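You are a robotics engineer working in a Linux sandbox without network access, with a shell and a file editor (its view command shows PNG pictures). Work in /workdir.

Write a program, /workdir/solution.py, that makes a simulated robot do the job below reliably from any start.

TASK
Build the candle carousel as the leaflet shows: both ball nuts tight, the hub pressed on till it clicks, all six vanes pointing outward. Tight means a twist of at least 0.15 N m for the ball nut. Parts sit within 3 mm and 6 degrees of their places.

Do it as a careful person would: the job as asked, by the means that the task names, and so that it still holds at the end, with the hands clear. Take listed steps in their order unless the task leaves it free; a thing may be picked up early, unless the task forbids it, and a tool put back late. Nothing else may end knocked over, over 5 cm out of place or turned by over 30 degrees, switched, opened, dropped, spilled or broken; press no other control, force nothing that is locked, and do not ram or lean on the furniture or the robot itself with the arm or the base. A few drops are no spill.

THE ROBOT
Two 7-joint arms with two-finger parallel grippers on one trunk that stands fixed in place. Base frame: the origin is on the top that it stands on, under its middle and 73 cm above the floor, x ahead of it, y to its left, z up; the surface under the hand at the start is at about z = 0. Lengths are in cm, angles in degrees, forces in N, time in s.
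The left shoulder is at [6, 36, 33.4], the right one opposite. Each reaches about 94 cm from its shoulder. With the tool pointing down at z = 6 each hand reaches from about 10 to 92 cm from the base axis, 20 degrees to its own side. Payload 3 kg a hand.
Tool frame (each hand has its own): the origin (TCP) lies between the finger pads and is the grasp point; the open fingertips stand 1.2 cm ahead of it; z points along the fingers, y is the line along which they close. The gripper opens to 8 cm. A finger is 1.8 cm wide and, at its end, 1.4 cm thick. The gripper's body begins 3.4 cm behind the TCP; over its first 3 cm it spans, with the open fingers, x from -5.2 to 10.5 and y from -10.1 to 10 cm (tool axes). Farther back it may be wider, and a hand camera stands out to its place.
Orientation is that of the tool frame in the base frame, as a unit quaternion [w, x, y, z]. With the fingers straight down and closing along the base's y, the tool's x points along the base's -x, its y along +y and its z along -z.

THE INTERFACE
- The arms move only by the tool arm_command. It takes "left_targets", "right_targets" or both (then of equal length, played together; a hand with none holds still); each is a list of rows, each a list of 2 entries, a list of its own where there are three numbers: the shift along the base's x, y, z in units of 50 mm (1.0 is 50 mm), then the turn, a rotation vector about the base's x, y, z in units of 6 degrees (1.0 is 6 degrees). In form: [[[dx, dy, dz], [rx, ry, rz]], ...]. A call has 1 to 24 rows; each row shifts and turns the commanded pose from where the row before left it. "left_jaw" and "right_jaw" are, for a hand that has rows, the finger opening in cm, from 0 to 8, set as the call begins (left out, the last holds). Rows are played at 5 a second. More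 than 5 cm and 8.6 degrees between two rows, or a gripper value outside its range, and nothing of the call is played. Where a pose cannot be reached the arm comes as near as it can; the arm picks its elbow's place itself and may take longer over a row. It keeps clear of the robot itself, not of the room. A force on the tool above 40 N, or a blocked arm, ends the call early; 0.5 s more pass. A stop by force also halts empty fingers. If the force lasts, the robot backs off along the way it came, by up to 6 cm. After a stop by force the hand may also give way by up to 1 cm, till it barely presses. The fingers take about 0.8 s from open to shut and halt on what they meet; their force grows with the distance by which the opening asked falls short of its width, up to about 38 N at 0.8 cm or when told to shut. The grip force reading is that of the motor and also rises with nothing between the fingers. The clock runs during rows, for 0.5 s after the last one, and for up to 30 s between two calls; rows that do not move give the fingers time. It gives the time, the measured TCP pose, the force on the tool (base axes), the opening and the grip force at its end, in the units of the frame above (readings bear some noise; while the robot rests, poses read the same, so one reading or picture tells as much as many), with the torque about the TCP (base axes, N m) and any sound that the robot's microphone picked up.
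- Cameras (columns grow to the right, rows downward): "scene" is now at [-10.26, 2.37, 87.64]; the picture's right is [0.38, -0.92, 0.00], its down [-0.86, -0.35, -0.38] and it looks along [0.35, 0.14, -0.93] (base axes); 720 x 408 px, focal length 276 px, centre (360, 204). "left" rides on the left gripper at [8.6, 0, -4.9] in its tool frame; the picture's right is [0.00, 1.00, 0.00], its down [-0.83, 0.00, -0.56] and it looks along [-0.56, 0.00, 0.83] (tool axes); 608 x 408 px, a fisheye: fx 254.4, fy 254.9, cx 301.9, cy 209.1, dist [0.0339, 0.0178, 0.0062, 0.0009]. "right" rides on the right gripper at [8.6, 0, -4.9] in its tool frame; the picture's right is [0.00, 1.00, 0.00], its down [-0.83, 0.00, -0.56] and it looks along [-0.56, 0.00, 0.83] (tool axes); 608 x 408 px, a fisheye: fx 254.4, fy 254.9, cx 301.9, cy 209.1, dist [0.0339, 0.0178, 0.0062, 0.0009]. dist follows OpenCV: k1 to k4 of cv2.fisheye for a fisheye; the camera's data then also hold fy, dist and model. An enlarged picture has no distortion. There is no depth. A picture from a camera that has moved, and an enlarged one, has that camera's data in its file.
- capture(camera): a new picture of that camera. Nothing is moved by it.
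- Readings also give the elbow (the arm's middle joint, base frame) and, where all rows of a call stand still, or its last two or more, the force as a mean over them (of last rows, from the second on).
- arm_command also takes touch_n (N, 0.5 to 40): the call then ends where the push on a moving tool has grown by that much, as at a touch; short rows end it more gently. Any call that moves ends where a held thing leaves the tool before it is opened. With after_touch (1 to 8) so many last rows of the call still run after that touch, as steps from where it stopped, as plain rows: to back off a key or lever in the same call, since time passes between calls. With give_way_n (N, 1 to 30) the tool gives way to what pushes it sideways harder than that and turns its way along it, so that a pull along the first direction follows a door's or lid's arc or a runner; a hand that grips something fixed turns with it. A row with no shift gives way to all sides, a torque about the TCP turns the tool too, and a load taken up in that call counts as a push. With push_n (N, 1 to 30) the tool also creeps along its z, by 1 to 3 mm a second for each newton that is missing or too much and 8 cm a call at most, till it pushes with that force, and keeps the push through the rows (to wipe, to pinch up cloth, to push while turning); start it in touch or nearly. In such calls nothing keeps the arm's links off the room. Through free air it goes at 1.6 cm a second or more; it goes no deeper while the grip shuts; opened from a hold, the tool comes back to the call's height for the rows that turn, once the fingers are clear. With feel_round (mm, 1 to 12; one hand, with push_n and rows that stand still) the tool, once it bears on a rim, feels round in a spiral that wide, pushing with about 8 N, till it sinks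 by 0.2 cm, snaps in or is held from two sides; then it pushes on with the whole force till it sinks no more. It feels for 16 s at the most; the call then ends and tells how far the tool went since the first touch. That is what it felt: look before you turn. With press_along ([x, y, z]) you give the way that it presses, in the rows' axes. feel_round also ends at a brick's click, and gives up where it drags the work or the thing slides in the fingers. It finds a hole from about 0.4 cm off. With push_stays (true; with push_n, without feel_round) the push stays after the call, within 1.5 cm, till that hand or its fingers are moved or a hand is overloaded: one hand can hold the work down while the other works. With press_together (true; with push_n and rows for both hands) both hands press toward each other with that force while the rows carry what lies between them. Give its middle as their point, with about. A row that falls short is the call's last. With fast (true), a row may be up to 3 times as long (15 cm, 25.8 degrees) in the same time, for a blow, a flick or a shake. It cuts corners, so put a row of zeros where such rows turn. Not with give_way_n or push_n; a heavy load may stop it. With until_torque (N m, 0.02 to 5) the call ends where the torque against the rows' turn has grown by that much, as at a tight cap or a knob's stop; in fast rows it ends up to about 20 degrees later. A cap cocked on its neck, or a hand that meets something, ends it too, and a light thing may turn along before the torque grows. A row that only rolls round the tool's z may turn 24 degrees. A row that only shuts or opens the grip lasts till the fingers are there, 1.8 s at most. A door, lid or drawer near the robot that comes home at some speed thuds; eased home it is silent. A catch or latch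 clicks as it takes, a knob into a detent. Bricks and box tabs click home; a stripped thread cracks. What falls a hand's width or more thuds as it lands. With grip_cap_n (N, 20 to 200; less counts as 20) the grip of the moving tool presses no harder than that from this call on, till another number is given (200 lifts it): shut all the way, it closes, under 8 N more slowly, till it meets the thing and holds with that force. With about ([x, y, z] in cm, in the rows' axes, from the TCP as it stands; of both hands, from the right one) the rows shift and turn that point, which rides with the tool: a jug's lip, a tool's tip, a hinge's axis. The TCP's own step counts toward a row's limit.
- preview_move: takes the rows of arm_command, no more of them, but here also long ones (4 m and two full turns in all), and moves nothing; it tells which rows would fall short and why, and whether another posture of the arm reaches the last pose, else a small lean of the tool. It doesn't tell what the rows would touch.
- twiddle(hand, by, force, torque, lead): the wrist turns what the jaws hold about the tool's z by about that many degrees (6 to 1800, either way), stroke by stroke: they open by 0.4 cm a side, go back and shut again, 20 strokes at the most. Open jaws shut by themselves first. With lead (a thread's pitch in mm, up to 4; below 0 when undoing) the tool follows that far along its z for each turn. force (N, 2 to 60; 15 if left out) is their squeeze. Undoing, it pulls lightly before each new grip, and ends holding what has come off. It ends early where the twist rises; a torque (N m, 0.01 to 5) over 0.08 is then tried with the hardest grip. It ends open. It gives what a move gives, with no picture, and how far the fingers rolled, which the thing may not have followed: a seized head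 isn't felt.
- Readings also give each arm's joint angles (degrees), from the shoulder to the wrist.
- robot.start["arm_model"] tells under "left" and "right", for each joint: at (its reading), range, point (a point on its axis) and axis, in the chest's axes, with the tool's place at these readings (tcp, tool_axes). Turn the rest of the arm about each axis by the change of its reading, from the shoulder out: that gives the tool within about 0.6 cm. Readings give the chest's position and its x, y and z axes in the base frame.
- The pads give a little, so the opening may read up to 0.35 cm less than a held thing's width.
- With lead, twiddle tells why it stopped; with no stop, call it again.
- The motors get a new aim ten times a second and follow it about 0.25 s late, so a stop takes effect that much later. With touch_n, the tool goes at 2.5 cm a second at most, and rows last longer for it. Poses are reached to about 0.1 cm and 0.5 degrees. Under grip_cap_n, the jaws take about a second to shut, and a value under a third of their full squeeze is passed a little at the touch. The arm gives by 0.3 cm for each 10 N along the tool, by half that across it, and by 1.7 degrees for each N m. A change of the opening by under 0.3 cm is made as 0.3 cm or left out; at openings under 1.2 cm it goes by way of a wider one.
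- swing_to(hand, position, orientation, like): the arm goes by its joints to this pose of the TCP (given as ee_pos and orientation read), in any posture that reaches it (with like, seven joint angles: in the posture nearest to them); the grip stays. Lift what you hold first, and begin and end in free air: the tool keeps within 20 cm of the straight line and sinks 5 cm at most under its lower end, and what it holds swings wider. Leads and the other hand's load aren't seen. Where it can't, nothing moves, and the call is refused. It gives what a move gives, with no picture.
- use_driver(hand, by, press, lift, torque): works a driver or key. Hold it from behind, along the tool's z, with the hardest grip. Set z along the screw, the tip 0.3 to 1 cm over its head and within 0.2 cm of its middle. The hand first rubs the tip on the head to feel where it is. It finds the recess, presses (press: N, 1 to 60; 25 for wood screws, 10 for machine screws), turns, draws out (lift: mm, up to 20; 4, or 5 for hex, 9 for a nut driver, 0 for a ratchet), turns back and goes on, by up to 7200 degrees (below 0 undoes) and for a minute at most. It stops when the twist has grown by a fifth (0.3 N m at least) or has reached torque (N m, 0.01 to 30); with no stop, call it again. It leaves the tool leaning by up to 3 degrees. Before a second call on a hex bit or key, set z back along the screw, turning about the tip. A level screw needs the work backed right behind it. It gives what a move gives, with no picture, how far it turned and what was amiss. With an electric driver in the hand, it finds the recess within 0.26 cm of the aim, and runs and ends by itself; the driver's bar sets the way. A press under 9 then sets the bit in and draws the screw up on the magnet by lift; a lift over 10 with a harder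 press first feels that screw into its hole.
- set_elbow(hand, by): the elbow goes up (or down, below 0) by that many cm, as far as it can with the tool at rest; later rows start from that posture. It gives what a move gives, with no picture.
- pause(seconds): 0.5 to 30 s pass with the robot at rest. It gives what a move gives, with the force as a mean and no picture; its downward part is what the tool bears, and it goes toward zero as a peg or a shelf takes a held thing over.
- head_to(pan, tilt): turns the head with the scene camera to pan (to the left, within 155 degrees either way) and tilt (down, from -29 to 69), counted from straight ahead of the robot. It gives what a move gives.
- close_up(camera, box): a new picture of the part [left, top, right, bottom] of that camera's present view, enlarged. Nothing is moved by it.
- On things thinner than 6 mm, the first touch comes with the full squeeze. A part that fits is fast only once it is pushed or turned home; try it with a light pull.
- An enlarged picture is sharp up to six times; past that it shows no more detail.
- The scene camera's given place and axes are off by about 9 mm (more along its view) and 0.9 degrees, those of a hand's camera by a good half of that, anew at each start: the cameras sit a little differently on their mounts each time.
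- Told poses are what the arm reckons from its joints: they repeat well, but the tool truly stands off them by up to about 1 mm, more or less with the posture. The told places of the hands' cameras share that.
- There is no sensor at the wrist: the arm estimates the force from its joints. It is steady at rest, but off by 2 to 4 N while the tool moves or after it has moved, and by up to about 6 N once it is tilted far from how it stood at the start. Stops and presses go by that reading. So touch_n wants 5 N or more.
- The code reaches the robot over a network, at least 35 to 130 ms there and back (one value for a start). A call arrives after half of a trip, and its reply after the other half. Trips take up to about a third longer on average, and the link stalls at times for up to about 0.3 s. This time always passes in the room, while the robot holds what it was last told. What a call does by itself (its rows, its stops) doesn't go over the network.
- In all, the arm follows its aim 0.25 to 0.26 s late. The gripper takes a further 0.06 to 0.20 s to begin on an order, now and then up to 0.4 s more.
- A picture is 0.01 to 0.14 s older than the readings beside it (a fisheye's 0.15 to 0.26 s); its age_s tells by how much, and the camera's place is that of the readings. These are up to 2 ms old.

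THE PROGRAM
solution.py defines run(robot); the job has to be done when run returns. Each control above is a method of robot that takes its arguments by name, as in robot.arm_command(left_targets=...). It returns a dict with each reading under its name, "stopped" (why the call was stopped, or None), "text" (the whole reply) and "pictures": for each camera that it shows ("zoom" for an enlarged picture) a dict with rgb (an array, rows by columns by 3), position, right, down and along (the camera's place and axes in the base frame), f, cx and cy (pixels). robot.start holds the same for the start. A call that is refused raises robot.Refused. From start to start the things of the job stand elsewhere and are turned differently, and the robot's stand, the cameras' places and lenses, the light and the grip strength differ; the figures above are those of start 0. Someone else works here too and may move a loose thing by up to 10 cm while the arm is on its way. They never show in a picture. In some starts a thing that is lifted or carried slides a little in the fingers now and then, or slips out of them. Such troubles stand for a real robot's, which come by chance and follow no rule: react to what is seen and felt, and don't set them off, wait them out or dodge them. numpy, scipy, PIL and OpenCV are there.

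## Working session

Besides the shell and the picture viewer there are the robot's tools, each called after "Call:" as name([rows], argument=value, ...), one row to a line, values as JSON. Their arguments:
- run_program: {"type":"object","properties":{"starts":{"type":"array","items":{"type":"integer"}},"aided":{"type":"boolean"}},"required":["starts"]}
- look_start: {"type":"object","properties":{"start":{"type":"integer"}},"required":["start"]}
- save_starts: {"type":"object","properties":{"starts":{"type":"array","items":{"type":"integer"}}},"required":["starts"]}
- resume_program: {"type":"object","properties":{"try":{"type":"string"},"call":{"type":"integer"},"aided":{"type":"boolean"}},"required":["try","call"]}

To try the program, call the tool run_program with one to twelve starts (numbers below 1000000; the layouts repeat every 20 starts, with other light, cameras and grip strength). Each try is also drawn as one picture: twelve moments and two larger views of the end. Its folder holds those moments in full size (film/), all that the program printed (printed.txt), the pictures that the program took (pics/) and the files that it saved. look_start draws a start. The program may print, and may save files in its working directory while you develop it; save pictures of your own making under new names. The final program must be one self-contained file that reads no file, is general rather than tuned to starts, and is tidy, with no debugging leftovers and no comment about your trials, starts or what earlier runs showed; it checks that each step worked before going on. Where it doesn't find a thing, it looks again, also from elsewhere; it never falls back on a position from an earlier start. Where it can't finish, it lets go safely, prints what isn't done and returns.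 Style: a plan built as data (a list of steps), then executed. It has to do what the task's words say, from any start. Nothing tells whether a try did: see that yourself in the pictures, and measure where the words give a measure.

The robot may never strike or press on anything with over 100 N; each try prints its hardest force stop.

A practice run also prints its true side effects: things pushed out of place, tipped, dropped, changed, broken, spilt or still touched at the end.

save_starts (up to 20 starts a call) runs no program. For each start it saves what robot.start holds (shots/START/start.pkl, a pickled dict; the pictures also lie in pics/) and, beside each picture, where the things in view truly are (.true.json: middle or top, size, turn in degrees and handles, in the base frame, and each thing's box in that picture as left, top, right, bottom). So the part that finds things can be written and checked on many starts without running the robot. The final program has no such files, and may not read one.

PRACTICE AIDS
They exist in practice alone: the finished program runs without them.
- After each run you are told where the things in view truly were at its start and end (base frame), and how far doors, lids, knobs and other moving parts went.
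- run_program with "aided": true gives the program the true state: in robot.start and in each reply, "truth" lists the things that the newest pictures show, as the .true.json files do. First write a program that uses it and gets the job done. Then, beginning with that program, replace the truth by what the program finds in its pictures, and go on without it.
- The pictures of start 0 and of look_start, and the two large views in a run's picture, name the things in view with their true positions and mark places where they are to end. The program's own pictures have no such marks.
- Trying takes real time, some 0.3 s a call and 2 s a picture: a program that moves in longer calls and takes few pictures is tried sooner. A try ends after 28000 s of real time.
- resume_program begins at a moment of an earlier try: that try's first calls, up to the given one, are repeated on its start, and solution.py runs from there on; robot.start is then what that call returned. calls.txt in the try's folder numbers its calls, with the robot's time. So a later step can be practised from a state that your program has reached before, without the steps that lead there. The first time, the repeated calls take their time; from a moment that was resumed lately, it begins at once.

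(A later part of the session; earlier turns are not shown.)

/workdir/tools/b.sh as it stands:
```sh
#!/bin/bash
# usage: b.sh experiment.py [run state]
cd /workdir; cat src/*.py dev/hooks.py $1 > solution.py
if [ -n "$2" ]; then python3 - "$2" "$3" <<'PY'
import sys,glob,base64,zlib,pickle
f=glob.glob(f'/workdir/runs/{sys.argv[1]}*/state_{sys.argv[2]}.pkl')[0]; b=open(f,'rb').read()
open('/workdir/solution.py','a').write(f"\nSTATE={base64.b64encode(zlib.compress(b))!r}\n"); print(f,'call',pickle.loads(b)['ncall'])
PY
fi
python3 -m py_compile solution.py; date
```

```bash
cd /workdir; cat dev/dry2.py; cat tools/r.sh; cat dev/hooks.py
```

```text
exec(open('/workdir/dev/dry.py').read())
RUNS={int(d.split('start')[1])%20:d.split('/')[-1] for d in sorted(glob.glob('/workdir/runs/05[12]*'))}
def ready(p,arm,joints):
    c=p.cell; o=c.other(arm); setarm(c,o,parked(o)); setarm(c,arm,joints)
def fake(p,job,out):
    c=p.cell
    if isinstance(job,Swivel):
        a,g,s=p.handhold(job.handle,job.grasps,job.angle); ready(p,a,s.joints); t=job.thing
        c.relocate(t,job.turned(t.frame,job.angle))
        if t.carrier: t.seat=t.seat@upright((0,0,0),job.angle)
        out.append('[%s%d]'%(t.kind.name[:2],job.angle)); return
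    w=job.way; step=job.step
    if isinstance(job,Removal):
        ready(p,w.arm,w.pick.joints); w.arm.held=w.thing; w.arm.grip=inverse(w.hold); c.reading[w.arm.side+'_finger_gap']=w.grasp.width
        try: spot,st=p.spare_place(w,job.reserved)
        finally: w.arm.held=None
        out.append('[MOVE %s %s->%s]'%(w.thing.kind.name[:3],w.thing.position[:2].round(),spot[:2,3])); w.thing.frame=spot; setarm(c,w.arm,st.joints); return
    if step.put_back: c.things.append(Thing(step.put_back.carrier,w.thing.frame))
    elif step.carrier not in KIT: pass
    ready(p,w.arm,w.put.joints); b=''
    if step.braces:
        setarm(c,w.arm,w.arm.chain.solve(w.put.tool[None],w.put.joints)[0][0])
        try: g,s=p.brace(step,w)
        except Failed: b='/NOBRACE'
        setarm(c,w.arm,w.put.joints)
    job.note_seated()
    out.append('%s%s%.0f%s'%(step.kind.name[:2] if step.carrier in KIT else '[shunt]',w.arm.side[0].upper(),w.cost,b))
def dry2(c,plan=PLAN):
    p=Planner(c); out=[]; left=None
    while steps:=undone(c,plan):
        if len(steps)!=left: p.shunned,n,left=[],0,len(steps)
        n+=1
        try:
            if n>7: raise Failed('loops')
            fake(p,begin(p,steps),out)
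        except Failed as f:
            out.append('FAIL(%s)'%f); prebuild(c,steps[:1])
    return ' '.join(out)
def random_cell(seed):
    R=np.random.default_rng(seed); pool={}
    for n in range(20):
        d=pickle.load(open(f'/workdir/runs/{RUNS[n]}/state_0.pkl','rb')); dy=[f for k,f,_ in d['things'] if k=='turntable'][0][1,3]+3
        for k,f,_ in d['things']: pool.setdefault(k,[]).append(shifted(f,-Y*dy))
    c=getcell(RUNS[R.integers(20)],0); dy=c.all(TURNTABLE)[0].position[1]+3
    todo=[t for k in (FOOT,BEAM,HUB,PILLAR,NUT,TEALIGHT) for t in c.all(k)]; c.forget(*todo)
    def free(t,gap):
        P=np.vstack([c.stands,PEDESTAL+(6,36,0),PEDESTAL+(6,-36,0),column((0,0),6,3)]+[o.cloud() for o in c.things])
        return cKDTree(P[P[:,2]<12][:,:2]).query(t.cloud()[:,:2])[0].min()>gap
    for t in todo:
        old=t.frame
        for k in range(300):
            f=pool[t.kind.name][R.integers(len(pool[t.kind.name]))]
            j=1 if t.kind is FOOT else 2.5
            t.frame=upright(np.r_[f[:2,3]+R.uniform(-j,j,2)+(0,dy),0],yaw_of(f)+R.uniform(-4,4))
            if free(t,0.3 if t.kind in(FOOT,BEAM) else 1.5) and (t.kind is not PILLAR or norm(t.position-todo[0].position)>14): break
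        else: t.frame=old
        c.things.append(t)
    if seed%2:
        t=todo[R.integers(1,len(todo))]; c.forget(t); old=t.frame
        for k in range(100):
            t.frame=shifted(old,heading(R.uniform(0,360))*R.uniform(4,10))
            if free(t,1.0) and t.position[0]>9 and t.position[1]>-38: break
        else: t.frame=old
        c.things.append(t)
    c.first_yaw=yaw_of(todo[0].frame); c.things.sort(key=lambda t:t.kind is not FOOT)
    return c
if __name__=='__main__':
    for a in sys.argv[1:]:
        t=time.process_time(); c=random_cell(int(a[1:])) if a[0]=='r' else getcell(RUNS[int(a)],0)
        print(a,dry2(c),'cpu %d'%(time.process_time()-t),flush=True)
#!/bin/bash
# r.sh upto [run state [extra.py]]
(echo "UPTO=$1"; [ -n "$4" ] && cat $4) > /tmp/e.py; /workdir/tools/b.sh /tmp/e.py $2 $3

# ======== development hooks
import pickle, time, traceback, base64, zlib
np.set_printoptions(precision=2,suppress=True,linewidth=170)
LAST=[None]
WATCH=('nut','hub')
LOGF=open('log.txt','w'); NCALL=[0]; NVIEW=[0]; T0=time.time()
def say(*a): print(*[round(float(x),2) if isinstance(x,(float,np.floating)) else x for x in a],file=LOGF,flush=True)
def dump(d):
    with open('shots.pkl','ab') as f: pickle.dump(d,f)
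def keep(view,tag,**kw):
    d=dict(view.__dict__); d['cache']={}; d['load']=[]; d['rgb']=cv2.imencode('.png',view.rgb)[1]
    dump(dict(tag=tag,view=d,**kw))
STD=('left_','right_','t:','chest','head pan','left joints','right joints')
def extra(r): return [l[:170] for l in r['text'].split('\n') if l and not l.startswith(STD)]
def st(a,tag=''):
    r=a.cell.reading; h=a.side
    say(tag,'t',r['t'],a.tool[:3,3],'F',a.force,'T',r[h+'_wrist_torque'],'gap',a.gap,r[h+'_grip_force'],extra(r))
class Proxy:
    def __init__(s,r): s.r=r; s.start=r.start; s.Refused=r.Refused
    def __getattr__(s,name):
        f=getattr(s.r,name)
        def g(**k):
            try: r=f(**k)
            except s.Refused as e: say('  REFUSED',name,str(e)[:200],np.round(k.get('like',[])),LAST[0] and LAST[0].get(k.get('hand','left')+'_joint angles')); raise
            NCALL[0]+=1
            if 'left_joint angles' in r: LAST[0]=r
            h=k.get('hand') or ('left' if 'left_targets' in k else 'right' if 'right_targets' in k else None)
            if r.get('truth'):
                with open('truth.pkl','ab') as tf: pickle.dump((NCALL[0],r['truth']),tf)
            if name=='preview_move':
                if 'fall short' in r['text']: say('  #%d preview'%NCALL[0],r['text'][:300])
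            elif h:
                o={a:b for a,b in k.items() if a not in('hand','left_targets','right_targets','position','orientation','like')}
                say('  #%d'%NCALL[0],name[:5],h[0],len(k.get(h+'_targets',[])),o or '','t',r['t'],np.array(r[h+'_ee_pos']),'F',np.array(r[h+'_wrist_force']).round(1),'g',r[h+'_finger_gap'],(r['stopped'] or '')[8:80],[l for l in extra(r) if l.startswith('heard') or 'short' in l] or '',('T %.2f'%r[h+'_wrist_torque'][2]) if 'until_torque' in k or len(k.get(h+'_targets',[]))==12 else '')
            return r
        return g
_look=Arm.look
def look(s,points=None):
    v=_look(s,points); v.id=NVIEW[0]; NVIEW[0]+=1; keep(v,'v',side=s.side,tool=s.tool,gap=s.gap,call=NCALL[0]); return v
Arm.look=look
_fit=fit; QUIET=[True]; FITS=[]
def fit(views,shape,frame,freedom,others=()):
    s=_fit(views,shape,frame,freedom,others)
    if not QUIET[0]:
        name=[k.name for k in (*KIT,LEAFLET,RACK_SLOT,HOLDER_HOLE) if k.shape is shape]; name=name[0] if name else '?'
        say('  fit',name,[v.id for v in views],'m',s.match,s.frame[:3,3],'d',s.frame[:3,3]-frame[:3,3],turn_vector(s.frame[:3,:3]@frame[:3,:3].T).round(1),'lean',lean_of(s.frame))
        with open('fits.pkl','ab') as f: pickle.dump(dict(name=name,ids=[v.id for v in views],start=frame,frame=s.frame,match=s.match,freedom=dict(freedom.__dict__),others=[(o.kind.name,o.frame) for o in [*others,*views[0].load]],parts=[([k.name for k in KIT if k.shape is sh][0],fr) for sh,fr in getattr(shape,'parts',[])]),f)
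    return s
_find=Survey.find
def find(s,*a,**k):
    q=QUIET[0]; QUIET[0]=True; r=_find(s,*a,**k); QUIET[0]=q
    say('  found',[(t.kind.name,*t.position.round(1).tolist(),round(yaw_of(t.frame)),round(lean_of(t.frame))) for t in r]); return r
Survey.find=find
_choose=Planner.choose
def choose(s,*a,**k):
    t=time.process_time(); w=_choose(s,*a,**k)
    if not w: say('WAY none',time.process_time()-t); return w
    ty=lambda T: round(np.degrees(np.arctan2(-T[0,1],T[1,1])))
    say('WAY',w.thing.kind.name,w.thing.position,w.arm.side,'tilt',w.grasp.tilt,'yaws',ty(w.pick.tool),ty(w.put.tool),'cost',w.cost,w.pick.cost,w.put.cost,w.pick.joints.round(),w.put.joints.round(),'cpu',time.process_time()-t); return w
Planner.choose=choose
_screw=Job.screw
def screw(s):
    try: return _screw(s)
    finally: say('TURNS',s.arm.side,s.turns)
Job.screw=screw
_recover=Job.recover; NREC=[0]
def recover(s,f):
    say('TROUBLE',f); NREC[0]+=1; save_state(s.cell,'r%d'%NREC[0]); return _recover(s,f)
Job.recover=recover
def save_state(cell,tag):
    s={k:v for k,v in cell.robot.start.items() if k!='pictures'}
    s['pictures']={a.side:{**a.lens,'rgb':a.lens['rgb'].shape} for a in cell.arms}
    d=dict(start=s,ncall=NCALL[0],reading={k:v for k,v in cell.reading.items() if k not in('pictures','arm_model')},
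        things=[(t.kind.name,t.frame,cell.things.index(t.carrier) if t.carrier else None) for t in cell.things],seats=[t.seat for t in cell.things],stands=cell.stands,
        arms=[(a.mounting,cell.things.index(a.held) if a.held in cell.things else None,a.grip) for a in cell.arms])
    pickle.dump(d,open(f'state_{tag}.pkl','wb')); say('STATE',tag,'call',NCALL[0],'real',round(time.time()-T0))
def restore(robot,d):
    s=d['start']
    for p in s['pictures'].values():
        if isinstance(p['rgb'],tuple): p['rgb']=np.zeros(p['rgb'],np.uint8)
    robot.start=s; cell=Cell(robot); cell.reading=d['reading']; NCALL[0]=d['ncall']
    K={k.name:k for k in (*KIT,LEAFLET,RACK_SLOT,HOLDER_HOLE)}
    cell.things=[Thing(K[n],f) for n,f,c in d['things']]
    for t,(n,f,c) in zip(cell.things,d['things']): t.carrier=None if c is None else cell.things[c]
    cell.stands=d['stands']; cell.floor=0.0; cell.first_yaw=yaw_of(cell.things[0].frame)
    for k,t in enumerate(cell.things):
        if 'seats' in d: t.seat=d['seats'][k]
        elif t.carrier:
            rel=inverse(t.carrier.frame)@t.frame; st=[s for s in PLAN if s.kind is t.kind][0]
            s0=min(st.seats,key=lambda s:norm(s[:3,3]-rel[:3,3])); t.seat=s0 if t.kind is VANE else upright(s0[:3,3],yaw_of(rel))
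    for a,(m,h,g) in zip(cell.arms,d['arms']): a.mounting=m; a.held=None if h is None else cell.things[h]; a.grip=g; a.held_gap=a.gap
    return cell
_undone=undone; DONE=[None]
def undone(cell,plan):
    r=_undone(cell,plan); k=len(plan)-len(r)
    if k!=DONE[0] and cell.things: DONE[0]=k; save_state(cell,k)
    return r
_stock=Cell.take_stock
def take_stock(cell):
    if 'STATE' not in globals(): _stock(cell)
    QUIET[0]=False
Cell.take_stock=take_stock
_print=print
def print(*a,**k):
    if not k: say('SAID',*a)
    _print(*a,**k)
_run=run; _Cell=Cell
def run(robot):
    global Cell,PLAN
    robot=Proxy(robot)
    if 'STATE' in globals():
        cell=restore(robot,pickle.loads(zlib.decompress(base64.b64decode(STATE)))); Cell=lambda r: cell
        if 'tweak' in globals(): tweak(cell)
    PLAN=PLAN[:UPTO]
    try: _run(robot)
    except Exception: say(traceback.format_exc()); raise
    say('END cpu',time.process_time())
UPTO=19
```

```bash
cd /workdir; cat src/00_head.py src/10_kit.py
```

```text
"""Builds the candle carousel of the leaflet with two arms and their hand cameras.

Lengths are in cm, angles in degrees, forces in N. Poses are 4 x 4 matrices in the base frame.
The kit is described once as solids; these give the edges that are fitted to the pictures and
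the points that the hands keep clear of. PLAN, at the end, lists the leaflet's steps.
"""
import contextlib
import itertools
from dataclasses import dataclass, field

import cv2
import numpy as np
from scipy.sparse.csgraph import dijkstra
from scipy.spatial import cKDTree
from scipy.spatial.transform import Rotation


class Failed(Exception):
    """A step, or one attempt at it, did not work."""


class Askew(Failed):
    """The held part does not sit in the fingers as planned."""


class Dropped(Failed):
    """The part has left the fingers."""


# ---------------------------------------------------------------------------- geometry

X, Y, Z = np.eye(3)


def unit(v):
    return v / (np.linalg.norm(v, axis=-1, keepdims=True) + 1e-12)


def norm(v):
    return np.linalg.norm(v, axis=-1)


def turn(vector):
    return Rotation.from_rotvec(np.asarray(vector, float), degrees=True).as_matrix()


def turn_vector(matrix):
    return Rotation.from_matrix(matrix).as_rotvec(degrees=True)


def pose(position=(0, 0, 0), axes=None):
    result = np.eye(4)
    result[:3, 3] = position
    if axes is not None:
        result[:3, :3] = axes
    return result


def upright(position, yaw=0.0):
    return pose(position, turn(Z * yaw))


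def shifted(frame, shift):
    return pose(frame[:3, 3] + shift, frame[:3, :3])


def raised(frames, height):
    return frames + pose(Z * height) - np.eye(4)


def inverse(frame):
    return pose(-frame[:3, :3].T @ frame[:3, 3], frame[:3, :3].T)


def place(frame, points):
    """Points given in a frame, in the axes that the frame is given in."""
    return np.asarray(points, float) @ frame[:3, :3].T + frame[:3, 3]


def yaw_of(frame):
    return np.degrees(np.arctan2(frame[1, 0], frame[0, 0]))


def angle_between(a, b):
    return np.degrees(np.arccos(np.clip(np.sum(unit(a) * unit(b), -1), -1, 1)))


def lean_of(frame):
    return angle_between(frame[:3, 2], Z)


def wrap(angle, period=360.0):
    return (angle + period / 2) % period - period / 2


def heading(yaw):
    return np.stack([np.cos(np.radians(yaw)), np.sin(np.radians(yaw)), np.zeros_like(yaw, float)], -1)


def tool_axes(yaw, tilt=0.0):
    """Fingers down, the camera looking toward yaw; a positive tilt swings the fingers that way too."""
    return turn(Z * yaw) @ turn(-Y * tilt) @ np.diag([-1.0, 1.0, -1.0])


def between(a, b, share):
    swing = turn(turn_vector(b[:3, :3] @ a[:3, :3].T) * share)
    return pose(a[:3, 3] + (b[:3, 3] - a[:3, 3]) * share, swing @ a[:3, :3])


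# ---------------------------------------------------------------------------- solids

def spaced(a, b, spacing):
    """Points along the line from a to b."""
    a, b = np.asarray(a, float), np.asarray(b, float)
    count = max(1, int(np.ceil(norm(b - a) / spacing)))
    return a + (np.arange(count)[:, None] + 0.5) / count * (b - a)


def edge_rows(points, tangents, one_face, other_face, sharp):
    """Edge points, one to a row, each with its direction, its two faces' normals and its sharpness."""
    columns = np.broadcast_arrays(points, tangents, one_face, other_face)
    flag = np.full(columns[0].shape[:-1] + (1,), float(sharp))
    return np.concatenate([*columns, flag], -1).reshape(-1, 13)


def around(radius, spacing):
    count = int(np.clip(2 * np.pi * radius / spacing, 16, 160))
    return heading(np.arange(count) * 360.0 / count)


class Turned:
    """A solid turned about an upright axis; the profile lists (radius, height) from the bottom up."""

    def __init__(self, profile, at=(0, 0)):
        self.profile = np.array([(0, profile[0][1]), *profile, (0, profile[-1][1])], float)
        self.frame = pose((*at, 0))
        radius = self.profile[:, 0].max()
        self.bounds = np.array([(-radius, -radius, profile[0][1]), (radius, radius, profile[-1][1])])

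    def holds(self, points):
        radii, heights = self.profile[1:-1].T
        radius = np.interp(points[..., 2], heights + 1e-6 * np.arange(len(heights)), radii, left=0, right=0)
        return norm(points[..., :2]) < radius

    def surface(self, spacing):
        rings = np.vstack([self.profile] + [spaced(a, b, spacing) for a, b in zip(self.profile, self.profile[1:])
                                            if norm(b - a) > spacing])
        counts = np.maximum(1, np.ceil(2 * np.pi * rings[:, 0] / spacing).astype(int) + 2 * (rings[:, 0] > 0))
        return np.vstack([heading(np.arange(n) * 360.0 / n) * r + z * Z for (r, z), n in zip(rings, counts)])

    def edges(self, spacing):
        along = unit(np.diff(self.profile, axis=0))
        rows = []

        def normal(k, outward):
            return outward * along[k, 1] - Z * along[k, 0]

        for k, (radius, height) in enumerate(self.profile[1:-1]):
            out = around(radius, spacing)
            if along[k, 0] * along[k + 1, 1] > along[k, 1] * along[k + 1, 0]:
                rows.append(edge_rows(out * radius + Z * height, np.cross(Z, out), normal(k, out),
                                      normal(k + 1, out), along[k] @ along[k + 1] < 0.3))
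        yaws = np.arange(0, 360, 6.0)
        for k in np.flatnonzero(along[:, 1] > 0.1):
            line = spaced(self.profile[k], self.profile[k + 1], spacing)[:, None]
            out = heading(yaws)
            rows.append(edge_rows(out * line[..., :1] + Z * line[..., 1:], out * along[k, 0] + Z * along[k, 1],
                                  normal(k, heading(yaws - 3)), normal(k, heading(yaws + 3)), False))
        return np.vstack(rows)


class Prism:
    """A convex outline, given anticlockwise, drawn out between two heights of its own frame."""

    def __init__(self, corners, low, high, frame=np.eye(4)):
        self.corners = np.array([(x, y, 0) for x, y in corners], float)
        self.sides = np.roll(self.corners, -1, 0) - self.corners
        self.normals = unit(np.cross(self.sides, Z))
        self.low, self.high, self.frame = low, high, frame
        self.bounds = np.array([self.corners.min(0) + Z * low, self.corners.max(0) + Z * high])

    def holds(self, points):
        within = (points @ self.normals.T < np.sum(self.corners * self.normals, 1)).all(-1)
        return within & (points[..., 2] > self.low) & (points[..., 2] < self.high)

    def surface(self, spacing):
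        rim = np.vstack([self.corners] + [spaced(a, a + s, spacing) for a, s in zip(self.corners, self.sides)])
        steps = [np.linspace(a, b, int((b - a) / spacing) + 2) for a, b in self.bounds.T]
        grid = np.array(list(itertools.product(steps[0], steps[1], [(self.low + self.high) / 2])))
        face = grid[self.holds(grid)] * (X + Y)
        return np.vstack([rim + Z * z for z in steps[2]] + [face + Z * self.high])

    def edges(self, spacing):
        rows = []
        for corner, side, normal, before in zip(self.corners, self.sides, self.normals, np.roll(self.normals, 1, 0)):
            line = spaced(corner, corner + side, max(spacing, norm(side) / 24))
            rows.append(edge_rows(line + Z * self.high, unit(side), normal, Z, True))
            rows.append(edge_rows(line + Z * self.low, unit(side), normal, -Z, True))
            rows.append(edge_rows(spaced(corner + Z * self.low, corner + Z * self.high, spacing), Z,
                                  before, normal, before @ normal < 0.3))
        return np.vstack(rows)


def block(xs, ys, zs, frame=np.eye(4)):
    return Prism([(xs[0], ys[0]), (xs[1], ys[0]), (xs[1], ys[1]), (xs[0], ys[1])], *zs, frame)


def bore(x, y, z, radius):
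    """The mouth of a round hole in a top face."""
    return Turned([(radius, z - 1), (radius, z)], (x, y))


def placed_edges(frame, rows):
    rows = np.column_stack([(rows[:, :12].reshape(-1, 3) @ frame[:3, :3].T).reshape(-1, 12), rows[:, 12]])
    rows[:, :3] += frame[:3, 3]
    return rows


class Shape:
    """Some solids with holes in their top faces, or just a hole."""

    def __init__(self, solids, holes=(), grain=0.15, spacing=0.5):
        self.solids, self.holes = solids, holes
        self.cloud = np.vstack([place(s.frame, s.surface(spacing)) for s in solids or holes])
        rows = [placed_edges(s.frame, s.edges(grain)) for s in solids]
        for hole in holes:
            mouth = placed_edges(hole.frame, hole.edges(grain * 0.6))
            mouth = mouth[mouth[:, 11] > 0.99]
            mouth[:, 6:9] = Z
            rows.append(mouth)
        self.edges = np.vstack(rows)
        self.bounds = self.cloud.min(0) - 0.2, self.cloud.max(0) + 0.2

    def holds(self, points):
        held = ((points > self.bounds[0]) & (points < self.bounds[1])).all(-1)
        if held.any():
            held[held] = np.any([s.holds(place(inverse(s.frame), points[held])) for s in self.solids], 0)
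        return held


class Assembly:
    """Several things as one shape, in the frame of the first."""

    def __init__(self, things):
        self.parts = [(thing.kind.shape, inverse(things[0].frame) @ thing.frame) for thing in things]
        self.edges = np.vstack([placed_edges(frame, shape.edges) for shape, frame in self.parts])

    def holds(self, points):
        return np.any([shape.holds(place(inverse(frame), points)) for shape, frame in self.parts], 0)


def boxes_of(solids, frame=np.eye(4)):
    """Each solid's bounding box as (its middle's pose, half its size)."""
    return [(frame @ s.frame @ pose(s.bounds.mean(0)), np.diff(s.bounds, axis=0)[0] / 2) for s in solids]


def hand_shape(gap):
    """The gripper in its tool frame, as (fingers, all behind them)."""
    fingers = []
    for side in (1, -1):
        def across(a, b):
            return sorted((side * (gap / 2 + a), side * (gap / 2 + b)))
        fingers += [Prism([(-0.6, -0.9), (0.9, -0.9), (1.2, -0.55), (1.2, 0.55), (0.9, 0.9), (-0.6, 0.9)],
                          *across(0, 1.4), pose(axes=np.column_stack([Z, X, Y]))),
                    block((-1, 1), across(0.9, 2.1), (-1.9, -0.6)),
                    block((-1.05, 1.05), across(1.1, 2.7), (-3.3, -1.9))]
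    return fingers, HAND_BODY


HAND_BODY = [
    block((-2.1, 2.1), (-10.2, 10.2), (-7, -3.35)),
    block((-2.7, 2.7), (-10.2, 10.2), (-12, -7)),
    block((-5.2, -2), (-1.6, 1.6), (-8.5, -4.4)),
    block((-1.2, 1.2), (-1.3, 1.3), (-2.9, 0.0), pose((8.1, 0, -5.2), turn(Y * -34))),
    block((0, 6.5), (-0.6, 0.6), (-0.6, 0.6), pose((2.3, 0, -9.4), turn(Y * -22))),
    block((-4.2, 4.2), (-4.2, 4.2), (-17, -10.4)),
    block((-2.7, 2.7), (-9, 9), (-15, -12)),
]
HAND_CLOUD = np.vstack([place(solid.frame, solid.surface(1.5)) for solid in HAND_BODY + hand_shape(4.0)[0]])


# ---------------------------------------------------------------------------- the kit

@dataclass(eq=False)
class Kind:
    """A sort of part. Its frame has z up when built in, with the origin at its lowest point.
    `merit` tells how well its colour and edges can be expected to show, `repeat` after what turn it looks the same."""
    name: str
    count: int
    colour: str
    merit: float
    shape: Shape
    repeat: float
    stances: list
    top: float = field(init=False)

    def __post_init__(self):
        self.top = self.shape.cloud[:, 2].max()


@dataclass(eq=False)
class Stance:
    """A way of resting: the part's pose over the table, the heights at which to look for it,
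    the ways it may face, how far its height and lean may differ, and how it may lean on its side."""
    frame: np.ndarray
    faces: tuple
    yaws: tuple = (0,)
    lift: float = 0.1
    lean: tuple = (0.2, 0.2)
    rolls: tuple = (0,)


@dataclass(eq=False)
class Thing:
    """One part, where it was last seen. Once built in, it rides on its carrier, in whose frame its seat is given."""
    kind: Kind
    frame: np.ndarray
    carrier: "Thing" = None
    seat: np.ndarray = None

    @property
    def position(self):
        return self.frame[:3, 3]

    def cloud(self):
        return place(self.frame, self.kind.shape.cloud)

    def rolled_to(self, roll):
        """Its pose when turned about its middle till its y axis rises by that angle."""
        middle = pose(np.mean(self.kind.shape.bounds, 0))
        roll -= np.degrees(np.arcsin(self.frame[2, 1]))
        return self.frame @ middle @ pose(axes=turn(X * roll)) @ inverse(middle)

    def footing(self):
        """The pose that the fingers square up to: not on its side, and no lower than it can stand."""
        level = self.rolled_to(0)
        lowest = max(self.cloud()[:, 2].min(), self.kind.stances[0].frame[2, 3] - 0.05)
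        return raised(level, lowest - place(level, self.kind.shape.cloud)[:, 2].min())


def standing(height, *faces, **more):
    return Stance(pose(Z * height), faces, **more)


FOOT_TOP, ROD_OFFSET, ROD_TOP = 2.0, 7.8, 14.7
CUPS = [(x, y) for x in (-4.35, 4.35) for y in (-6.21, 6.21)]
DISC_TOP, SPINDLE_TOP, TREE_OFFSET, TREE_PEG = 3.15, 17.9, 2.87, 1.0
HUB_TOP, SLOT_OFFSET, VANE_TAB = 1.75, 1.8, 1.48
ROD = [(0.3, FOOT_TOP), (0.3, ROD_TOP - 0.18), (0.2, ROD_TOP)]
BLADE = [(2.61, -0.78), (8.03, -1.73), (8.5, -1.55), (8.77, -1.06),
         (8.77, 1.06), (8.5, 1.55), (8.03, 1.73), (2.61, 0.78)]
TAB = [(-0.5, 0), (0.5, 0), (0.595, 0.1), (0.595, VANE_TAB), (-0.595, VANE_TAB), (-0.595, 0.1)]

FOOT = Kind("foot", 1, "brown", 0.35, Shape(
    [Turned([(10.3, 0), (10.3, FOOT_TOP)]), Turned(ROD, (-ROD_OFFSET, 0)), Turned(ROD, (ROD_OFFSET, 0))],
    [bore(0, 0, FOOT_TOP, 0.31)] + [bore(x, y, FOOT_TOP, 1.96) for x, y in CUPS], grain=0.35, spacing=0.6),
    180, [standing(0, FOOT_TOP)])
TEALIGHT = Kind("tealight", 4, "white", 0.58, Shape([Turned([(1.895, 0), (1.895, 1.8)])]), 0, [standing(0, 1.8)])
TURNTABLE = Kind("turntable", 1, "white", 0.65, Shape(
    [Turned([(4.52, DISC_TOP - 1.2), (4.52, DISC_TOP)]),
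     Turned([(0.75, DISC_TOP), (0.75, 10.4), (0.42, 10.9), (0.3, 10.9), (0.3, SPINDLE_TOP - 0.2), (0.17, SPINDLE_TOP)]),
     Turned([(0.15, 0), (0.28, 0.2), (0.28, DISC_TOP - 1.2)])],
    [bore(x, 0, DISC_TOP, 0.52) for x in (-TREE_OFFSET, TREE_OFFSET)], grain=0.25),
    180, [standing(0.35, 0.35 + DISC_TOP)])
TREE = Kind("tree", 2, "green", 0.48, Shape(
    [Turned([(0.48, 0), (0.48, TREE_PEG), (1.25, TREE_PEG), (1.25, 2.1), (0.88, 3.0), (1.1, 3.0), (0.58, 4.5),
             (0.8, 4.5), (0.1, 6.15)])]),
    0, [standing(0.4, 3.4)])
PILLAR = Kind("pillar", 2, "pale", 0.32, Shape(
    [Turned([(1.29, 0), (1.29, 0.8), (1.0, 1.2), (1.2, 1.8), (1.0, 2.4), (1.1, 3.5), (1.1, 7.0), (1.0, 8.1),
             (1.2, 8.7), (1.0, 9.3), (1.29, 9.7), (1.29, 10.5)])], [bore(0, 0, 10.5, 0.39)]),
    0, [standing(0, 1, 4, 7, 10.4)])
BEAM = Kind("beam", 1, "brown", 0.62, Shape(
    [block((-9.27, 9.27), (-1.37, 1.37), (0, 1))], [bore(x, 0, 1, 0.37) for x in (-ROD_OFFSET, 0, ROD_OFFSET)]),
    180, [standing(0, 1.5, yaws=range(0, 180, 6), lift=0.8, lean=(4, 4), rolls=(0, -14, 14, -28, 28))])
NUT = Kind("ball nut", 2, "red", 0.68, Shape(
    [Turned([(1.03, 0), (1.03, 0.29), (1.14, 0.31), (1.24, 0.4), (1.24, 1.45), (1.03, 1.86), (0.4, 2.2)])], grain=0.12),
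    0, [standing(0, 1.6)])
HUB = Kind("hub", 1, "red", 0.35, Shape(
    [Turned([(2.85, 0), (2.85, HUB_TOP)]), Turned([(0.65, HUB_TOP), (0.75, 3.49), (0.3, 4.15)])],
    [block((SLOT_OFFSET - 0.61, SLOT_OFFSET + 0.61), (-0.26, 0.26), (HUB_TOP - 1, HUB_TOP), upright((0, 0, 0), yaw))
     for yaw in range(0, 360, 60)]),
    60, [standing(0, HUB_TOP)])
VANE = Kind("vane", 6, "pale", 0.55, Shape(
    [block((-0.63, 3.96), (-0.385, 0.385), (VANE_TAB, VANE_TAB + 1.24)),
     Prism(BLADE, -0.105, 0.105, pose(Z * (VANE_TAB + 0.625), turn(X * 28.8))),
     Prism(TAB, -0.25, 0.25, pose(axes=turn(X * 90)))], spacing=0.35),
    360, [standing(0.47, 2.8, yaws=range(0, 360, 6), lean=(0.5, 1.5))])

RACK_SLOT = Kind("rack slot", 0, "tan", 0.5, Shape(
    [], [block((-0.63, 0.63), (-0.28, 0.28), (VANE_TAB - 1, VANE_TAB))], grain=0.1), 360, [standing(0.47, VANE_TAB)])
HOLDER_HOLE = Kind("holder's hole", 0, "tan", 0.5, Shape(
    [], [bore(0, 0, TREE_PEG, 0.52)], grain=0.1), 0, [standing(0.4, TREE_PEG)])

LEAFLET = Kind("leaflet", 1, "paper", 0.33, Shape(
    [Prism([(0, 0), (19, 0), (14.3, 26.4)], -21, 21, pose(axes=turn(X * 90)))], grain=0.8, spacing=1.0),
    360, [standing(0, 0.5, yaws=range(-30, 31, 3))])
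LEAFLET_FACE = (pose((7.15, 0, 13.2), turn(Y * 28.5)), np.array([0.2, 21, 15]))
```

```bash
cd /workdir; cat src/50_cell.py src/60_work.py
```

```text
# ---------------------------------------------------------------------------- the work place

UNSEEN_HEIGHT = 28.0
PEDESTAL = Turned([(9.0, 0), (9.0, 11.5), (9.9, 12.5), (9.9, 40)]).surface(1.2)
LOOKOUTS = [(26, -28, 70), (46, -22, 0), (20, 2, 40), (42, 10, 0), (34, 42, -40)]
KIT = (FOOT, TURNTABLE, TREE, HUB, BEAM, VANE, PILLAR, TEALIGHT, NUT)
FREE_STANDING = (HUB, BEAM, PILLAR, TEALIGHT, NUT)


class Cell:
    """The robot with what it knows of the table."""

    def __init__(self, robot):
        self.robot, self.reading = robot, robot.start
        self.things, self.stands, self.floor, self.first_yaw = [], np.zeros((0, 3)), UNSEEN_HEIGHT, 0.0
        self.bounds = np.array([(-35.0, -62.0, 0.0), (72.0, 66.5, 0.0)])
        self.left, self.right = self.arms = Arm(self, "left"), Arm(self, "right")

    def call(self, name, **arguments):
        self.reading = getattr(self.robot, name)(**arguments)
        for arm in self.arms:
            arm.check_hold()
        return self.reading

    def heard(self, *sounds):
        """Whether the microphone picked up one of these during the last call."""
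        lines = [line for line in self.reading["text"].splitlines() if line.startswith("heard")]
        return any(sound in line for line in lines for sound in sounds)

    def other(self, arm):
        return self.left if arm is self.right else self.right

    def all(self, kind):
        return [thing for thing in self.things if thing.kind is kind]

    def loose(self, kind):
        return [thing for thing in self.all(kind) if thing.carrier is None]

    def built(self, kind):
        return [thing for thing in self.all(kind) if thing.carrier]

    def with_riders(self, thing):
        return [thing] + [part for rider in self.things if rider.carrier is thing for part in self.with_riders(rider)]

    def forget(self, *things):
        self.things = [thing for thing in self.things if thing not in things]

    def relocate(self, thing, frame):
        """Notes a thing's new pose; what it carries goes along."""
        for rider in self.things:
            if rider.carrier is thing:
                self.relocate(rider, frame @ inverse(thing.frame) @ rider.frame)
        thing.frame = frame

    def is_crowded(self, thing):
        """Whether a thing that stands on the table comes up against anything else there."""
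        others = np.vstack([self.stands] + [t.cloud() for t in self.things if t not in self.with_riders(thing)])
        return not thing.carrier and cKDTree(others).query(thing.cloud())[0].min() < 0.6

    def space(self, arm, without=(), parked=False, extra=()):
        """What an arm has to keep clear of; the other arm may be taken as parked out of its way."""
        other = self.other(arm)
        points = [t.cloud() for t in self.things if t not in without and t is not arm.held]
        points += [self.stands, column((0, 0), 6.5, 14), column(other.chain.shoulder[:2], 10, 40), *extra]
        mast, shoulder_cap = spaced((-4, 0, 10), (-10, 0, 95), 6), other.chain.shoulder - Y * 7 * other.outward
        centres, radii = np.vstack([mast, shoulder_cap]), np.full(len(mast) + 1, 6.0)
        if not parked:
            points.append(place(other.tool, HAND_CLOUD))
            limbs = limb_balls(other.chain, other.joints)
            centres, radii = np.vstack([centres, limbs[0][0]]), np.r_[radii, limbs[1] + 1.5]
        return Space(np.vstack(points), self.floor, self.bounds, (centres, radii),
                     (PEDESTAL + arm.chain.shoulder * (X + Y)).astype(np.float32))

    # measuring

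    def near(self, *group):
        """The things that may hide some of a group. What the hands hold is noted in each view."""
        return [other for other in self.things if other not in (*group, self.left.held, self.right.held)
                and other.kind is not LEAFLET and norm(other.position[:2] - group[0].position[:2]) < 22]

    def locate(self, thing, views, search):
        """Measures a thing that is about where it was last seen."""
        stance = thing.kind.stances[0]
        if thing.carrier:
            return self.locate_rotor(thing, views, 0.2, 2, 0)
        if thing.kind is FOOT and search > 0.5:
            self.follow_foot(views)
        freedom = resting(thing.frame, search, 3 * search * (thing.kind.repeat > 0), stance.lift, stance.lean)
        starts = [thing.rolled_to(roll) for roll in stance.rolls] if search > 0.5 else [thing.frame]
        sighting = plainest(fit(views, thing.kind.shape, start, freedom, self.near(thing)) for start in starts)
        self.relocate(thing, sighting.sure(thing))

    def follow_foot(self, views):
        """Finds the foot roughly, though it may have been pushed or turned a little way; tells whether it showed.
        The parts that are fixed on it show its turn better than it does itself."""
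        foot = self.all(FOOT)[0]
        group = [foot] + [rider for rider in self.things if rider.carrier is foot and rider.kind is not TURNTABLE]
        sighting = fit(views, Assembly(group), foot.frame, resting(foot.frame, 3.0, 25), self.near(*group))
        if sighting.match > 0.45:
            self.relocate(foot, sighting.frame)
        return sighting.match > 0.45

    def locate_rotor(self, thing, views, search, spin, rock):
        """Measures the turntable or the hub along with what it carries. They spin as one."""
        turntable, group = self.all(TURNTABLE)[0], self.with_riders(thing)
        freedom = Freedom(thing.frame, np.array([0.15, 0.15, 0.06, 0.3 + rock, 0.3 + rock, spin]),
                          np.array([search, search, 0, rock, rock, spin]))
        frame = fit(views, Assembly(group), thing.frame, freedom, self.near(*group)).sure(thing)
        self.relocate(turntable, frame @ inverse(thing.frame) @ turntable.frame)
        turntable.seat = upright(turntable.seat[:3, 3], yaw_of(turntable.frame) - yaw_of(turntable.carrier.frame))

    def square_up(self):
        """Forgets the small errors of earlier measurements: the foot lies flat, and each part sits in its seat."""
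        foot = self.all(FOOT)[0]
        foot.frame = upright(foot.position * (X + Y), yaw_of(foot.frame))
        for thing in self.with_riders(foot)[1:]:
            thing.frame = thing.carrier.frame @ thing.seat

    def locate_built(self, thing, view):
        """Measures the foot, unless the vanes hide it, then what rides on it. Until the beam is on,
        the turntable rocks on its pin."""
        if thing.kind not in KIT:
            return self.locate(thing, [view], 0.5)
        self.square_up()
        try:
            self.locate(self.all(FOOT)[0], [view], 1.0)
        except Failed:
            if thing.kind is not HUB:
                raise
        if thing.kind is not FOOT:
            rocks = not self.built(BEAM)
            self.locate_rotor(thing, [view], 0.3 * (not rocks), 25, 4 * rocks)

    # looking about

    def survey_of(self, views):
        screens = [(pose(arm.chain.shoulder * (X + Y) + Z * 20), np.array([9.0, 9, 20])) for arm in self.arms]
        screens += [(pose(Z * 10), np.array([5.0, 5, 10]))]
        screens += [(thing.frame @ LEAFLET_FACE[0], LEAFLET_FACE[1]) for thing in self.all(LEAFLET)]
        return Survey(views, screens)

    def overview(self, arm, x, y, yaw=0.0):
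        """A wide picture from high over a place."""
        self.other(arm).park()
        arm.go(*[arm.aimed(np.array([x + ahead, y, 0]), yaw, tilt, distance)
                 for ahead in (0, 6, 12) for distance in (44, 50) for tilt in (-25, -10)])
        return arm.look()

    def calibrate(self, arm, foot):
        """Looks at the foot from several sides to learn how the hand's camera sits. Gives the wide views."""
        close, wide = [], []
        rim = np.vstack([around(11.5, 3) * 11.5, around(9, 3) * 9 + Z * 15])
        for yaw, tilt in ((-90, 5), (-80, -28), (0, -15), (70, -25), (35, 5), (-40, 0)):
            if len(close) < 4:
                try:
                    arm.go(*[arm.aimed(foot.position + Z * 2, yaw * arm.outward, tilt, d) for d in range(36, 54, 4)])
                except Failed:
                    continue
                close.append(arm.look(place(foot.frame, rim)))
                if yaw:
                    wide.append(arm.look())
        arm.mounting, foot.frame = mounting_error(close, foot.frame)
        return wide

    def get_bearings(self, arm):
        """Finds the foot, from one place after another, and checks the hand's camera on it. Gives the wide views."""
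        views = []
        for y in (36, 18, 0) if arm is self.left else (-20, 0, 20, 10):
            try:
                views.append(self.overview(arm, 36, y))
                self.things = self.things or self.survey_of(views[-1:]).find(FOOT, 1, [])
                if self.things:
                    views += self.calibrate(arm, self.things[0])
                    break
            except Failed:
                self.things = []
        else:
            raise Failed("the foot was not found")
        for view in views:
            view.camera = view.told @ arm.mounting
        return views

    def take_stock(self):
        """Finds the foot, the leaflet, all the parts and the racks that they stand in."""
        for arm in self.arms:
            arm.move(raised(arm.tool, max(0.0, 36 - arm.tool[2, 3])))
        views = self.get_bearings(self.right) + self.get_bearings(self.left)
        self.things += self.survey_of(views).find(LEAFLET, 1, self.things)
        survey = self.survey_of(views)
        for kind in KIT[1:]:
            self.things += survey.find(kind, kind.count, self.things)
        self.stands = survey.stands([t for t in self.things if t.kind.colour == "brown"])
        self.floor, self.first_yaw = 0.0, yaw_of(self.things[0].frame)
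        if self.missing():
            self.recount(self.right, self.things[0].position)
        self.stands = np.vstack([self.stands] + [column(t.position[:2], 4.5, 2.0) for t in self.all(TURNTABLE)])

    def missing(self):
        return [kind for kind in KIT if len(self.all(kind)) < kind.count]

    def recount(self, arm, near):
        """Looks over the table again, about a place and then farther off, till every part is accounted for."""
        arm.rise_to(22)
        x, y = np.clip(near[:2], (20, -36), (46, 44))
        spots = [(x, y, 0), (x, y, -60 * arm.outward), *LOOKOUTS]
        views = []
        for k, (x, y, yaw) in enumerate(spots):
            arm = arm if k < 2 else self.left if y > 0 else self.right
            try:
                views.append(self.overview(arm, x, y, yaw))
            except Dropped:
                raise
            except Failed:
                continue
            if len(views) > 1:
                survey = self.survey_of(views)
                for thing in [t for t in self.things if t.kind in KIT and t not in (self.left.held, self.right.held)]:
                    self.confirm(thing, survey, near)
                for kind in self.missing():
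                    known, least = [t for t in self.things if t.kind.count], 0.3 if k + 1 == len(spots) else 0.45
                    self.things += survey.find(kind, kind.count - len(self.all(kind)), known, least)
                if not self.missing():
                    return

    def seek_anew(self, kind):
        """Forgets where the loose parts of a kind were taken to be, and looks for them again."""
        self.forget(*self.loose(kind))
        self.recount(self.right, self.all(FOOT)[0].position)

    def confirm(self, thing, survey, near):
        """Forgets a loose thing that no longer shows where it was; the foot is sought anew, with its load."""
        views = survey.best_views(thing.cloud().mean(0))
        if not views or thing.carrier or norm(thing.position - near) > 25:
            return
        if thing.kind is not FOOT:
            others = [other for other in self.things if other is not thing]
            if fit(views, thing.kind.shape, thing.frame, resting(thing.frame, 0.4), others).match < 0.4:
                self.forget(thing)
        elif not self.follow_foot(views):
            for foot in survey.find(FOOT, 1, []):
                swing = wrap(yaw_of(foot.frame) - yaw_of(thing.frame), FOOT.repeat)
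                self.relocate(thing, upright(foot.position, yaw_of(thing.frame) + swing))
                self.follow_foot(survey.best_views(thing.cloud().mean(0)) or views)


# ---------------------------------------------------------------------------- choosing how to do a step

RELEASE_PLAY, BRACE_RISE, HOPELESS = 0.8, 4.5, 6


@dataclass(eq=False)
class Grasp:
    """Ways to hold a part: the pads close on the upright line through a point of its own frame,
    and the fingertips reach down to that point."""
    point: tuple
    width: float
    tilt: float = 0.0
    yaws: tuple = tuple(range(0, 360, 15))
    cost: float = 0.0
    play: float = 1.4

    @property
    def opening(self):
        return self.width + self.play

    def tool(self, yaw):
        axes = tool_axes(yaw, self.tilt)
        height = abs(axes[2]) @ (0.9, 0, 1.2)
        return pose(self.point + Z * height - 0.3 * axes[:, 2] * (X + Y), axes)


@dataclass(eq=False)
class Step:
    """Puts one part in one of its free seats, which are poses in the carrier's frame. The part goes down
    by `entry` from where it first meets its seat; `finish` names what takes it home from there.
    With `braces`, the other hand holds the carousel meanwhile, by one of these grasps on the beam.
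    Parts within `corner` of an arm's base go first, while the carousel still leaves room to get at them.
    Where no hand can do the step, or none at a `bearable` cost, `detour` is called to change that.
    A part that can't stand by itself leaves an empty socket; `put_back` is the step that takes it to one."""
    text: str
    kind: Kind
    carrier: Kind
    seats: list
    entry: float
    grasps: list
    finish: str = "rest"
    over_spindle: bool = False
    braces: list = ()
    corner: float = 0.0
    detour: object = None
    bearable: float = np.inf
    put_back: "Step" = None

    @property
    def approach(self):
        return SPINDLE_LEVEL - self.seats[0][2, 3] if self.over_spindle else self.entry


@dataclass(eq=False)
class Station:
    """A pose of the hand at work, with the pose above it that it comes from and the posture there."""
    tool: np.ndarray
    above: np.ndarray
    joints: np.ndarray
    cost: float


@dataclass(eq=False)
class Way:
    """How a step is to be done: by which arm, with which part, held how, from where and to where."""
    arm: "Arm"
    thing: Thing
    grasp: Grasp
    hold: np.ndarray
    carrier: Thing
    seat: np.ndarray
    pick: Station
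    put: Station
    cost: float

    @property
    def rise(self):
        return clearing(self.thing.kind, self.grasp)


def clearing(kind, grasp):
    """How far the hand has to rise to be well clear of the part."""
    return max(3.5, kind.top - grasp.point[2] + 1.5)


def stations(arm, space, tools, rise, opening):
    """For each pose the best way to come straight down to it from that much higher, or None."""
    keys = [tuple(np.round(tool[:3], 2).ravel() + 0.0) for tool in tools]
    tools = np.array(list(dict(zip(keys, tools)).values()))
    gaps = np.full(len(tools), 3.0)
    for lift in np.linspace(0, rise, int(rise / 2) + 2):
        clear = np.flatnonzero(gaps > LEAST_ROOM)
        if len(clear):
            gaps[clear] = np.minimum(gaps[clear], space.hand_gaps(raised(tools[clear], lift), opening, at_work=True))
    best, clear = {}, np.flatnonzero(gaps > LEAST_ROOM)
    index, low = arm.postures(tools[clear]) if len(clear) else ([], [])
    if len(index):
        index = clear[index]
        above = raised(tools[index], rise)
        high, reached = arm.chain.solve(above, low, 20)
        limbs = np.minimum(*[space.limb_gaps(arm.chain, joints) for joints in (low, high)])
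        room = np.minimum(arm.chain.room(low), arm.chain.room(high))
        costs = (np.maximum(2 - gaps[index], 0) ** 2 + 3 * np.maximum(1 - room, 0) ** 2 + abs(low[:, 4]) / 120
                 + 0.3 * np.maximum(3 - limbs, 0))
        for k in np.argsort(-costs):
            if reached[k] and limbs[k] > 1 and room[k] > 0.2 and abs(high[k] - low[k]).max() < 25 + 3 * rise:
                best[index[k]] = Station(tools[index[k]], above[k], high[k], costs[k])
    order = {key: k for k, key in enumerate(dict.fromkeys(keys))}
    return [best.get(order[key]) for key in keys]


def seat_turns(kind):
    """The turns about its own axis that leave a part looking the same."""
    return [upright((0, 0, 0), yaw) for yaw in np.arange(0, 360, kind.repeat or 15)]


class Planner:
    """Picks the roomiest way to do each step, and remembers the postures that have fared badly in it."""

    def __init__(self, cell):
        self.cell, self.arm, self.shunned, self.job = cell, cell.left, [], None

    def free_seats(self, step):
        """Each as (the carrier, the seat in its frame). Of the nuts, the one nearer the robot's middle goes first:
        the other hand is the more cramped then, and a bare rod is the easiest thing for it to hold."""
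        free = [(carrier, seat) for carrier in self.cell.all(step.carrier) for seat in step.seats
                if all(norm(thing.seat[:3, 3] - seat[:3, 3]) > 0.9 for thing in self.cell.built(step.kind))
                or carrier.kind not in KIT]
        return sorted(free, key=lambda pair: abs((pair[0].frame @ pair[1])[1, 3]))[:1] if step.braces else free

    def picks(self, things, arm, grasp):
        """The ways to get at some parts with a grasp, each as (the part, the hold on it, the station)."""
        picks, holds = [], [grasp.tool(yaw) for yaw in grasp.yaws]
        for thing in things:
            space, tools = self.cell.space(arm, [thing], parked=True), [thing.footing() @ hold for hold in holds]
            found = stations(arm, space, tools, clearing(thing.kind, grasp), grasp.opening)
            picks += [(thing, hold, pick) for hold, pick in zip(holds, found) if pick]
        return picks

    def ways_from(self, step, arm, grasp, picks):
        """The ways to a free seat from each of some picks."""
        seats = [(carrier, seat @ spin) for carrier, seat in self.free_seats(step) for spin in seat_turns(step.kind)
                 if not step.braces or (carrier.frame[:3, :3] @ seat[:3, 3])[1] * arm.outward > 0]
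        pairs = [(*pick, *seat) for pick in picks for seat in seats]
        if not pairs:
            return []
        puts = stations(arm, self.cell.space(arm, parked=True),
                        [carrier.frame @ seat @ hold for _, hold, _, carrier, seat in pairs],
                        step.approach + 2, grasp.width + RELEASE_PLAY)
        return [Way(arm, thing, grasp, hold, carrier, seat, pick, put,
                    self.first_cost(arm, grasp) + pick.cost + put.cost + abs(pick.joints - put.joints).max() / 300)
                for (thing, hold, pick, carrier, seat), put in zip(pairs, puts) if put]

    def first_cost(self, arm, grasp):
        return grasp.cost + 0.4 * (arm is not self.arm)

    def setbacks(self, way):
        """How badly ways like this one have fared in this step."""
        return sum(weight for arm, joints, weight in self.shunned for station in (way.pick, way.put)
                   if arm is way.arm and abs(joints - station.joints).max() < 20)

    def merit(self, way):
        return way.cost + self.setbacks(way)

    def ranked(self, ways):
        return sorted((way for way in ways if self.setbacks(way) < HOPELESS), key=self.merit)

    def passable(self, way):
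        arm, load = way.arm, boxes_of(way.thing.kind.shape.solids, inverse(way.hold))
        legs = [([], arm.joints, way.pick.joints, way.grasp.opening, []),
                ([way.thing], way.pick.joints, way.put.joints, way.grasp.width, load)]
        for without, start, goal, *hand in legs:
            if not arm.finds_way(self.cell.space(arm, without, parked=True), start, goal, *hand):
                self.shunned.append((arm, goal, HOPELESS))
                return False
        return True

    def brace(self, step, way):
        """How the other hand can hold the carousel, clear of where the working hand turns: (grasp, station)."""
        helper, beam = self.cell.other(way.arm), self.cell.all(BEAM)[0]
        swept = place(pose(way.arm.tool[:3, 3] + Z * 2.8), column((0, 0), 11, 14))
        space = self.cell.space(helper, [beam], extra=[swept])
        options = [(grasp, station) for grasp in step.braces for station in stations(
            helper, space, [beam.frame @ grasp.tool(yaw) for yaw in grasp.yaws], BRACE_RISE, grasp.opening) if station]
        options.sort(key=lambda pair: pair[0].cost + pair[1].cost + abs(pair[1].joints[2]) / 100)
        for grasp, station in options[:12:3]:
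            if helper.finds_way(self.cell.space(helper), helper.joints, station.joints, grasp.opening, []):
                return grasp, station
        raise Failed("the other hand can't get hold of the carousel")

    def handhold(self, thing, grasps, angle):
        """The roomiest way to take hold of a thing where it is and turn it by an angle: (arm, grasp, station)."""
        options = []
        for arm, grasp in itertools.product(self.cell.arms, grasps):
            tools = [thing.frame @ grasp.tool(yaw) for yaw in grasp.yaws]
            for station in stations(arm, self.cell.space(arm, [thing], parked=True), tools, BRACE_RISE, grasp.opening):
                if station and np.prod(arm.roll_range(station.joints) + angle) < 0:
                    options.append((arm, grasp, station))
        if not options:
            raise Failed(f"no hand can get at the {thing.kind.name}")
        return min(options, key=lambda option: self.first_cost(*option[:2]) + option[2].cost)

    def lift(self, thing, grasps):
        """The roomiest way to just pick a part up, or None."""
        ways = [Way(arm, thing, grasp, hold, None, None, pick, pick, self.first_cost(arm, grasp) + pick.cost)
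                for arm, grasp in itertools.product(self.cell.arms, grasps)
                for _, hold, pick in self.picks([thing], arm, grasp)]
        return next(filter(self.passable, self.ranked(ways)[:5]), None)

    def spare_place(self, way, reserved):
        """A free spot on the table, near the hand but well off other things and some reserved points,
        at which the hand can lay its part down: (the part's pose, the station)."""
        arm, cloud = way.arm, way.thing.kind.shape.cloud[::5]
        space = self.cell.space(arm)
        taken, spots = cKDTree(np.vstack([space.points, *reserved])[:, :2]), []
        for x, y, yaw in itertools.product(range(22, 53, 3), range(-33, 46, 3), range(0, 360, 30)):
            spot = upright((x, y, 0), yaw)
            clearance = taken.query(place(spot, cloud)[:, :2])[0].min()
            if clearance > 3.5:
                distance = norm((spot @ way.hold - arm.tool)[:3] * (8, 8, 8, 1)).sum()
                spots.append((distance - 4 * min(clearance, 10), spot))
        spots = [spot for _, spot in sorted(spots, key=lambda pair: pair[0])[:150]]
        found = spots and stations(arm, space, [spot @ way.hold for spot in spots], way.rise, way.grasp.opening)
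        options = [(spot, station) for spot, station in zip(spots, found) if station]
        for spot, station in sorted(options, key=lambda pair: pair[1].cost)[::8]:
            if arm.finds_way(space, arm.joints, station.joints):
                return spot, station
        raise Failed(f"there is no room to lay the {way.thing.kind.name} down")

    def choose(self, step):
        """The roomiest way to take a loose part to a free seat, or None."""
        def from_base(thing):
            return min(norm((thing.position - arm.chain.shoulder)[:2]) for arm in self.cell.arms)

        loose = sorted(self.cell.loose(step.kind), key=from_base)
        groups = [[thing] for thing in loose if from_base(thing) < step.corner] + [loose]
        return next(filter(None, (self.choose_among(step, things) for things in groups)), None)

    def choose_among(self, step, things):
        untried = sorted(itertools.product(self.cell.arms, step.grasps), key=lambda pair: self.first_cost(*pair))
        ways = []
        for _ in range(8):
            ways = self.ranked(ways)
            while untried and (not ways or self.merit(ways[0]) > self.first_cost(*untried[0]) + 0.5):
                arm, grasp = untried.pop(0)
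                ways = self.ranked(ways + self.ways_from(step, arm, grasp, self.picks(things, arm, grasp)))
            if ways and self.passable(ways[0]):
                self.arm = ways[0].arm
                return ways[0]
        return None

    def choose_anew(self, step, way):
        """A way on from here for a part as it now sits in the fingers, or None."""
        arm = way.arm
        here = Station(arm.tool, arm.tool, arm.joints, 0)
        ways = self.ways_from(step, arm, way.grasp, [(way.thing, inverse(arm.grip), here)])
        return next(filter(self.passable, self.ranked(ways)[:5]), None)
```

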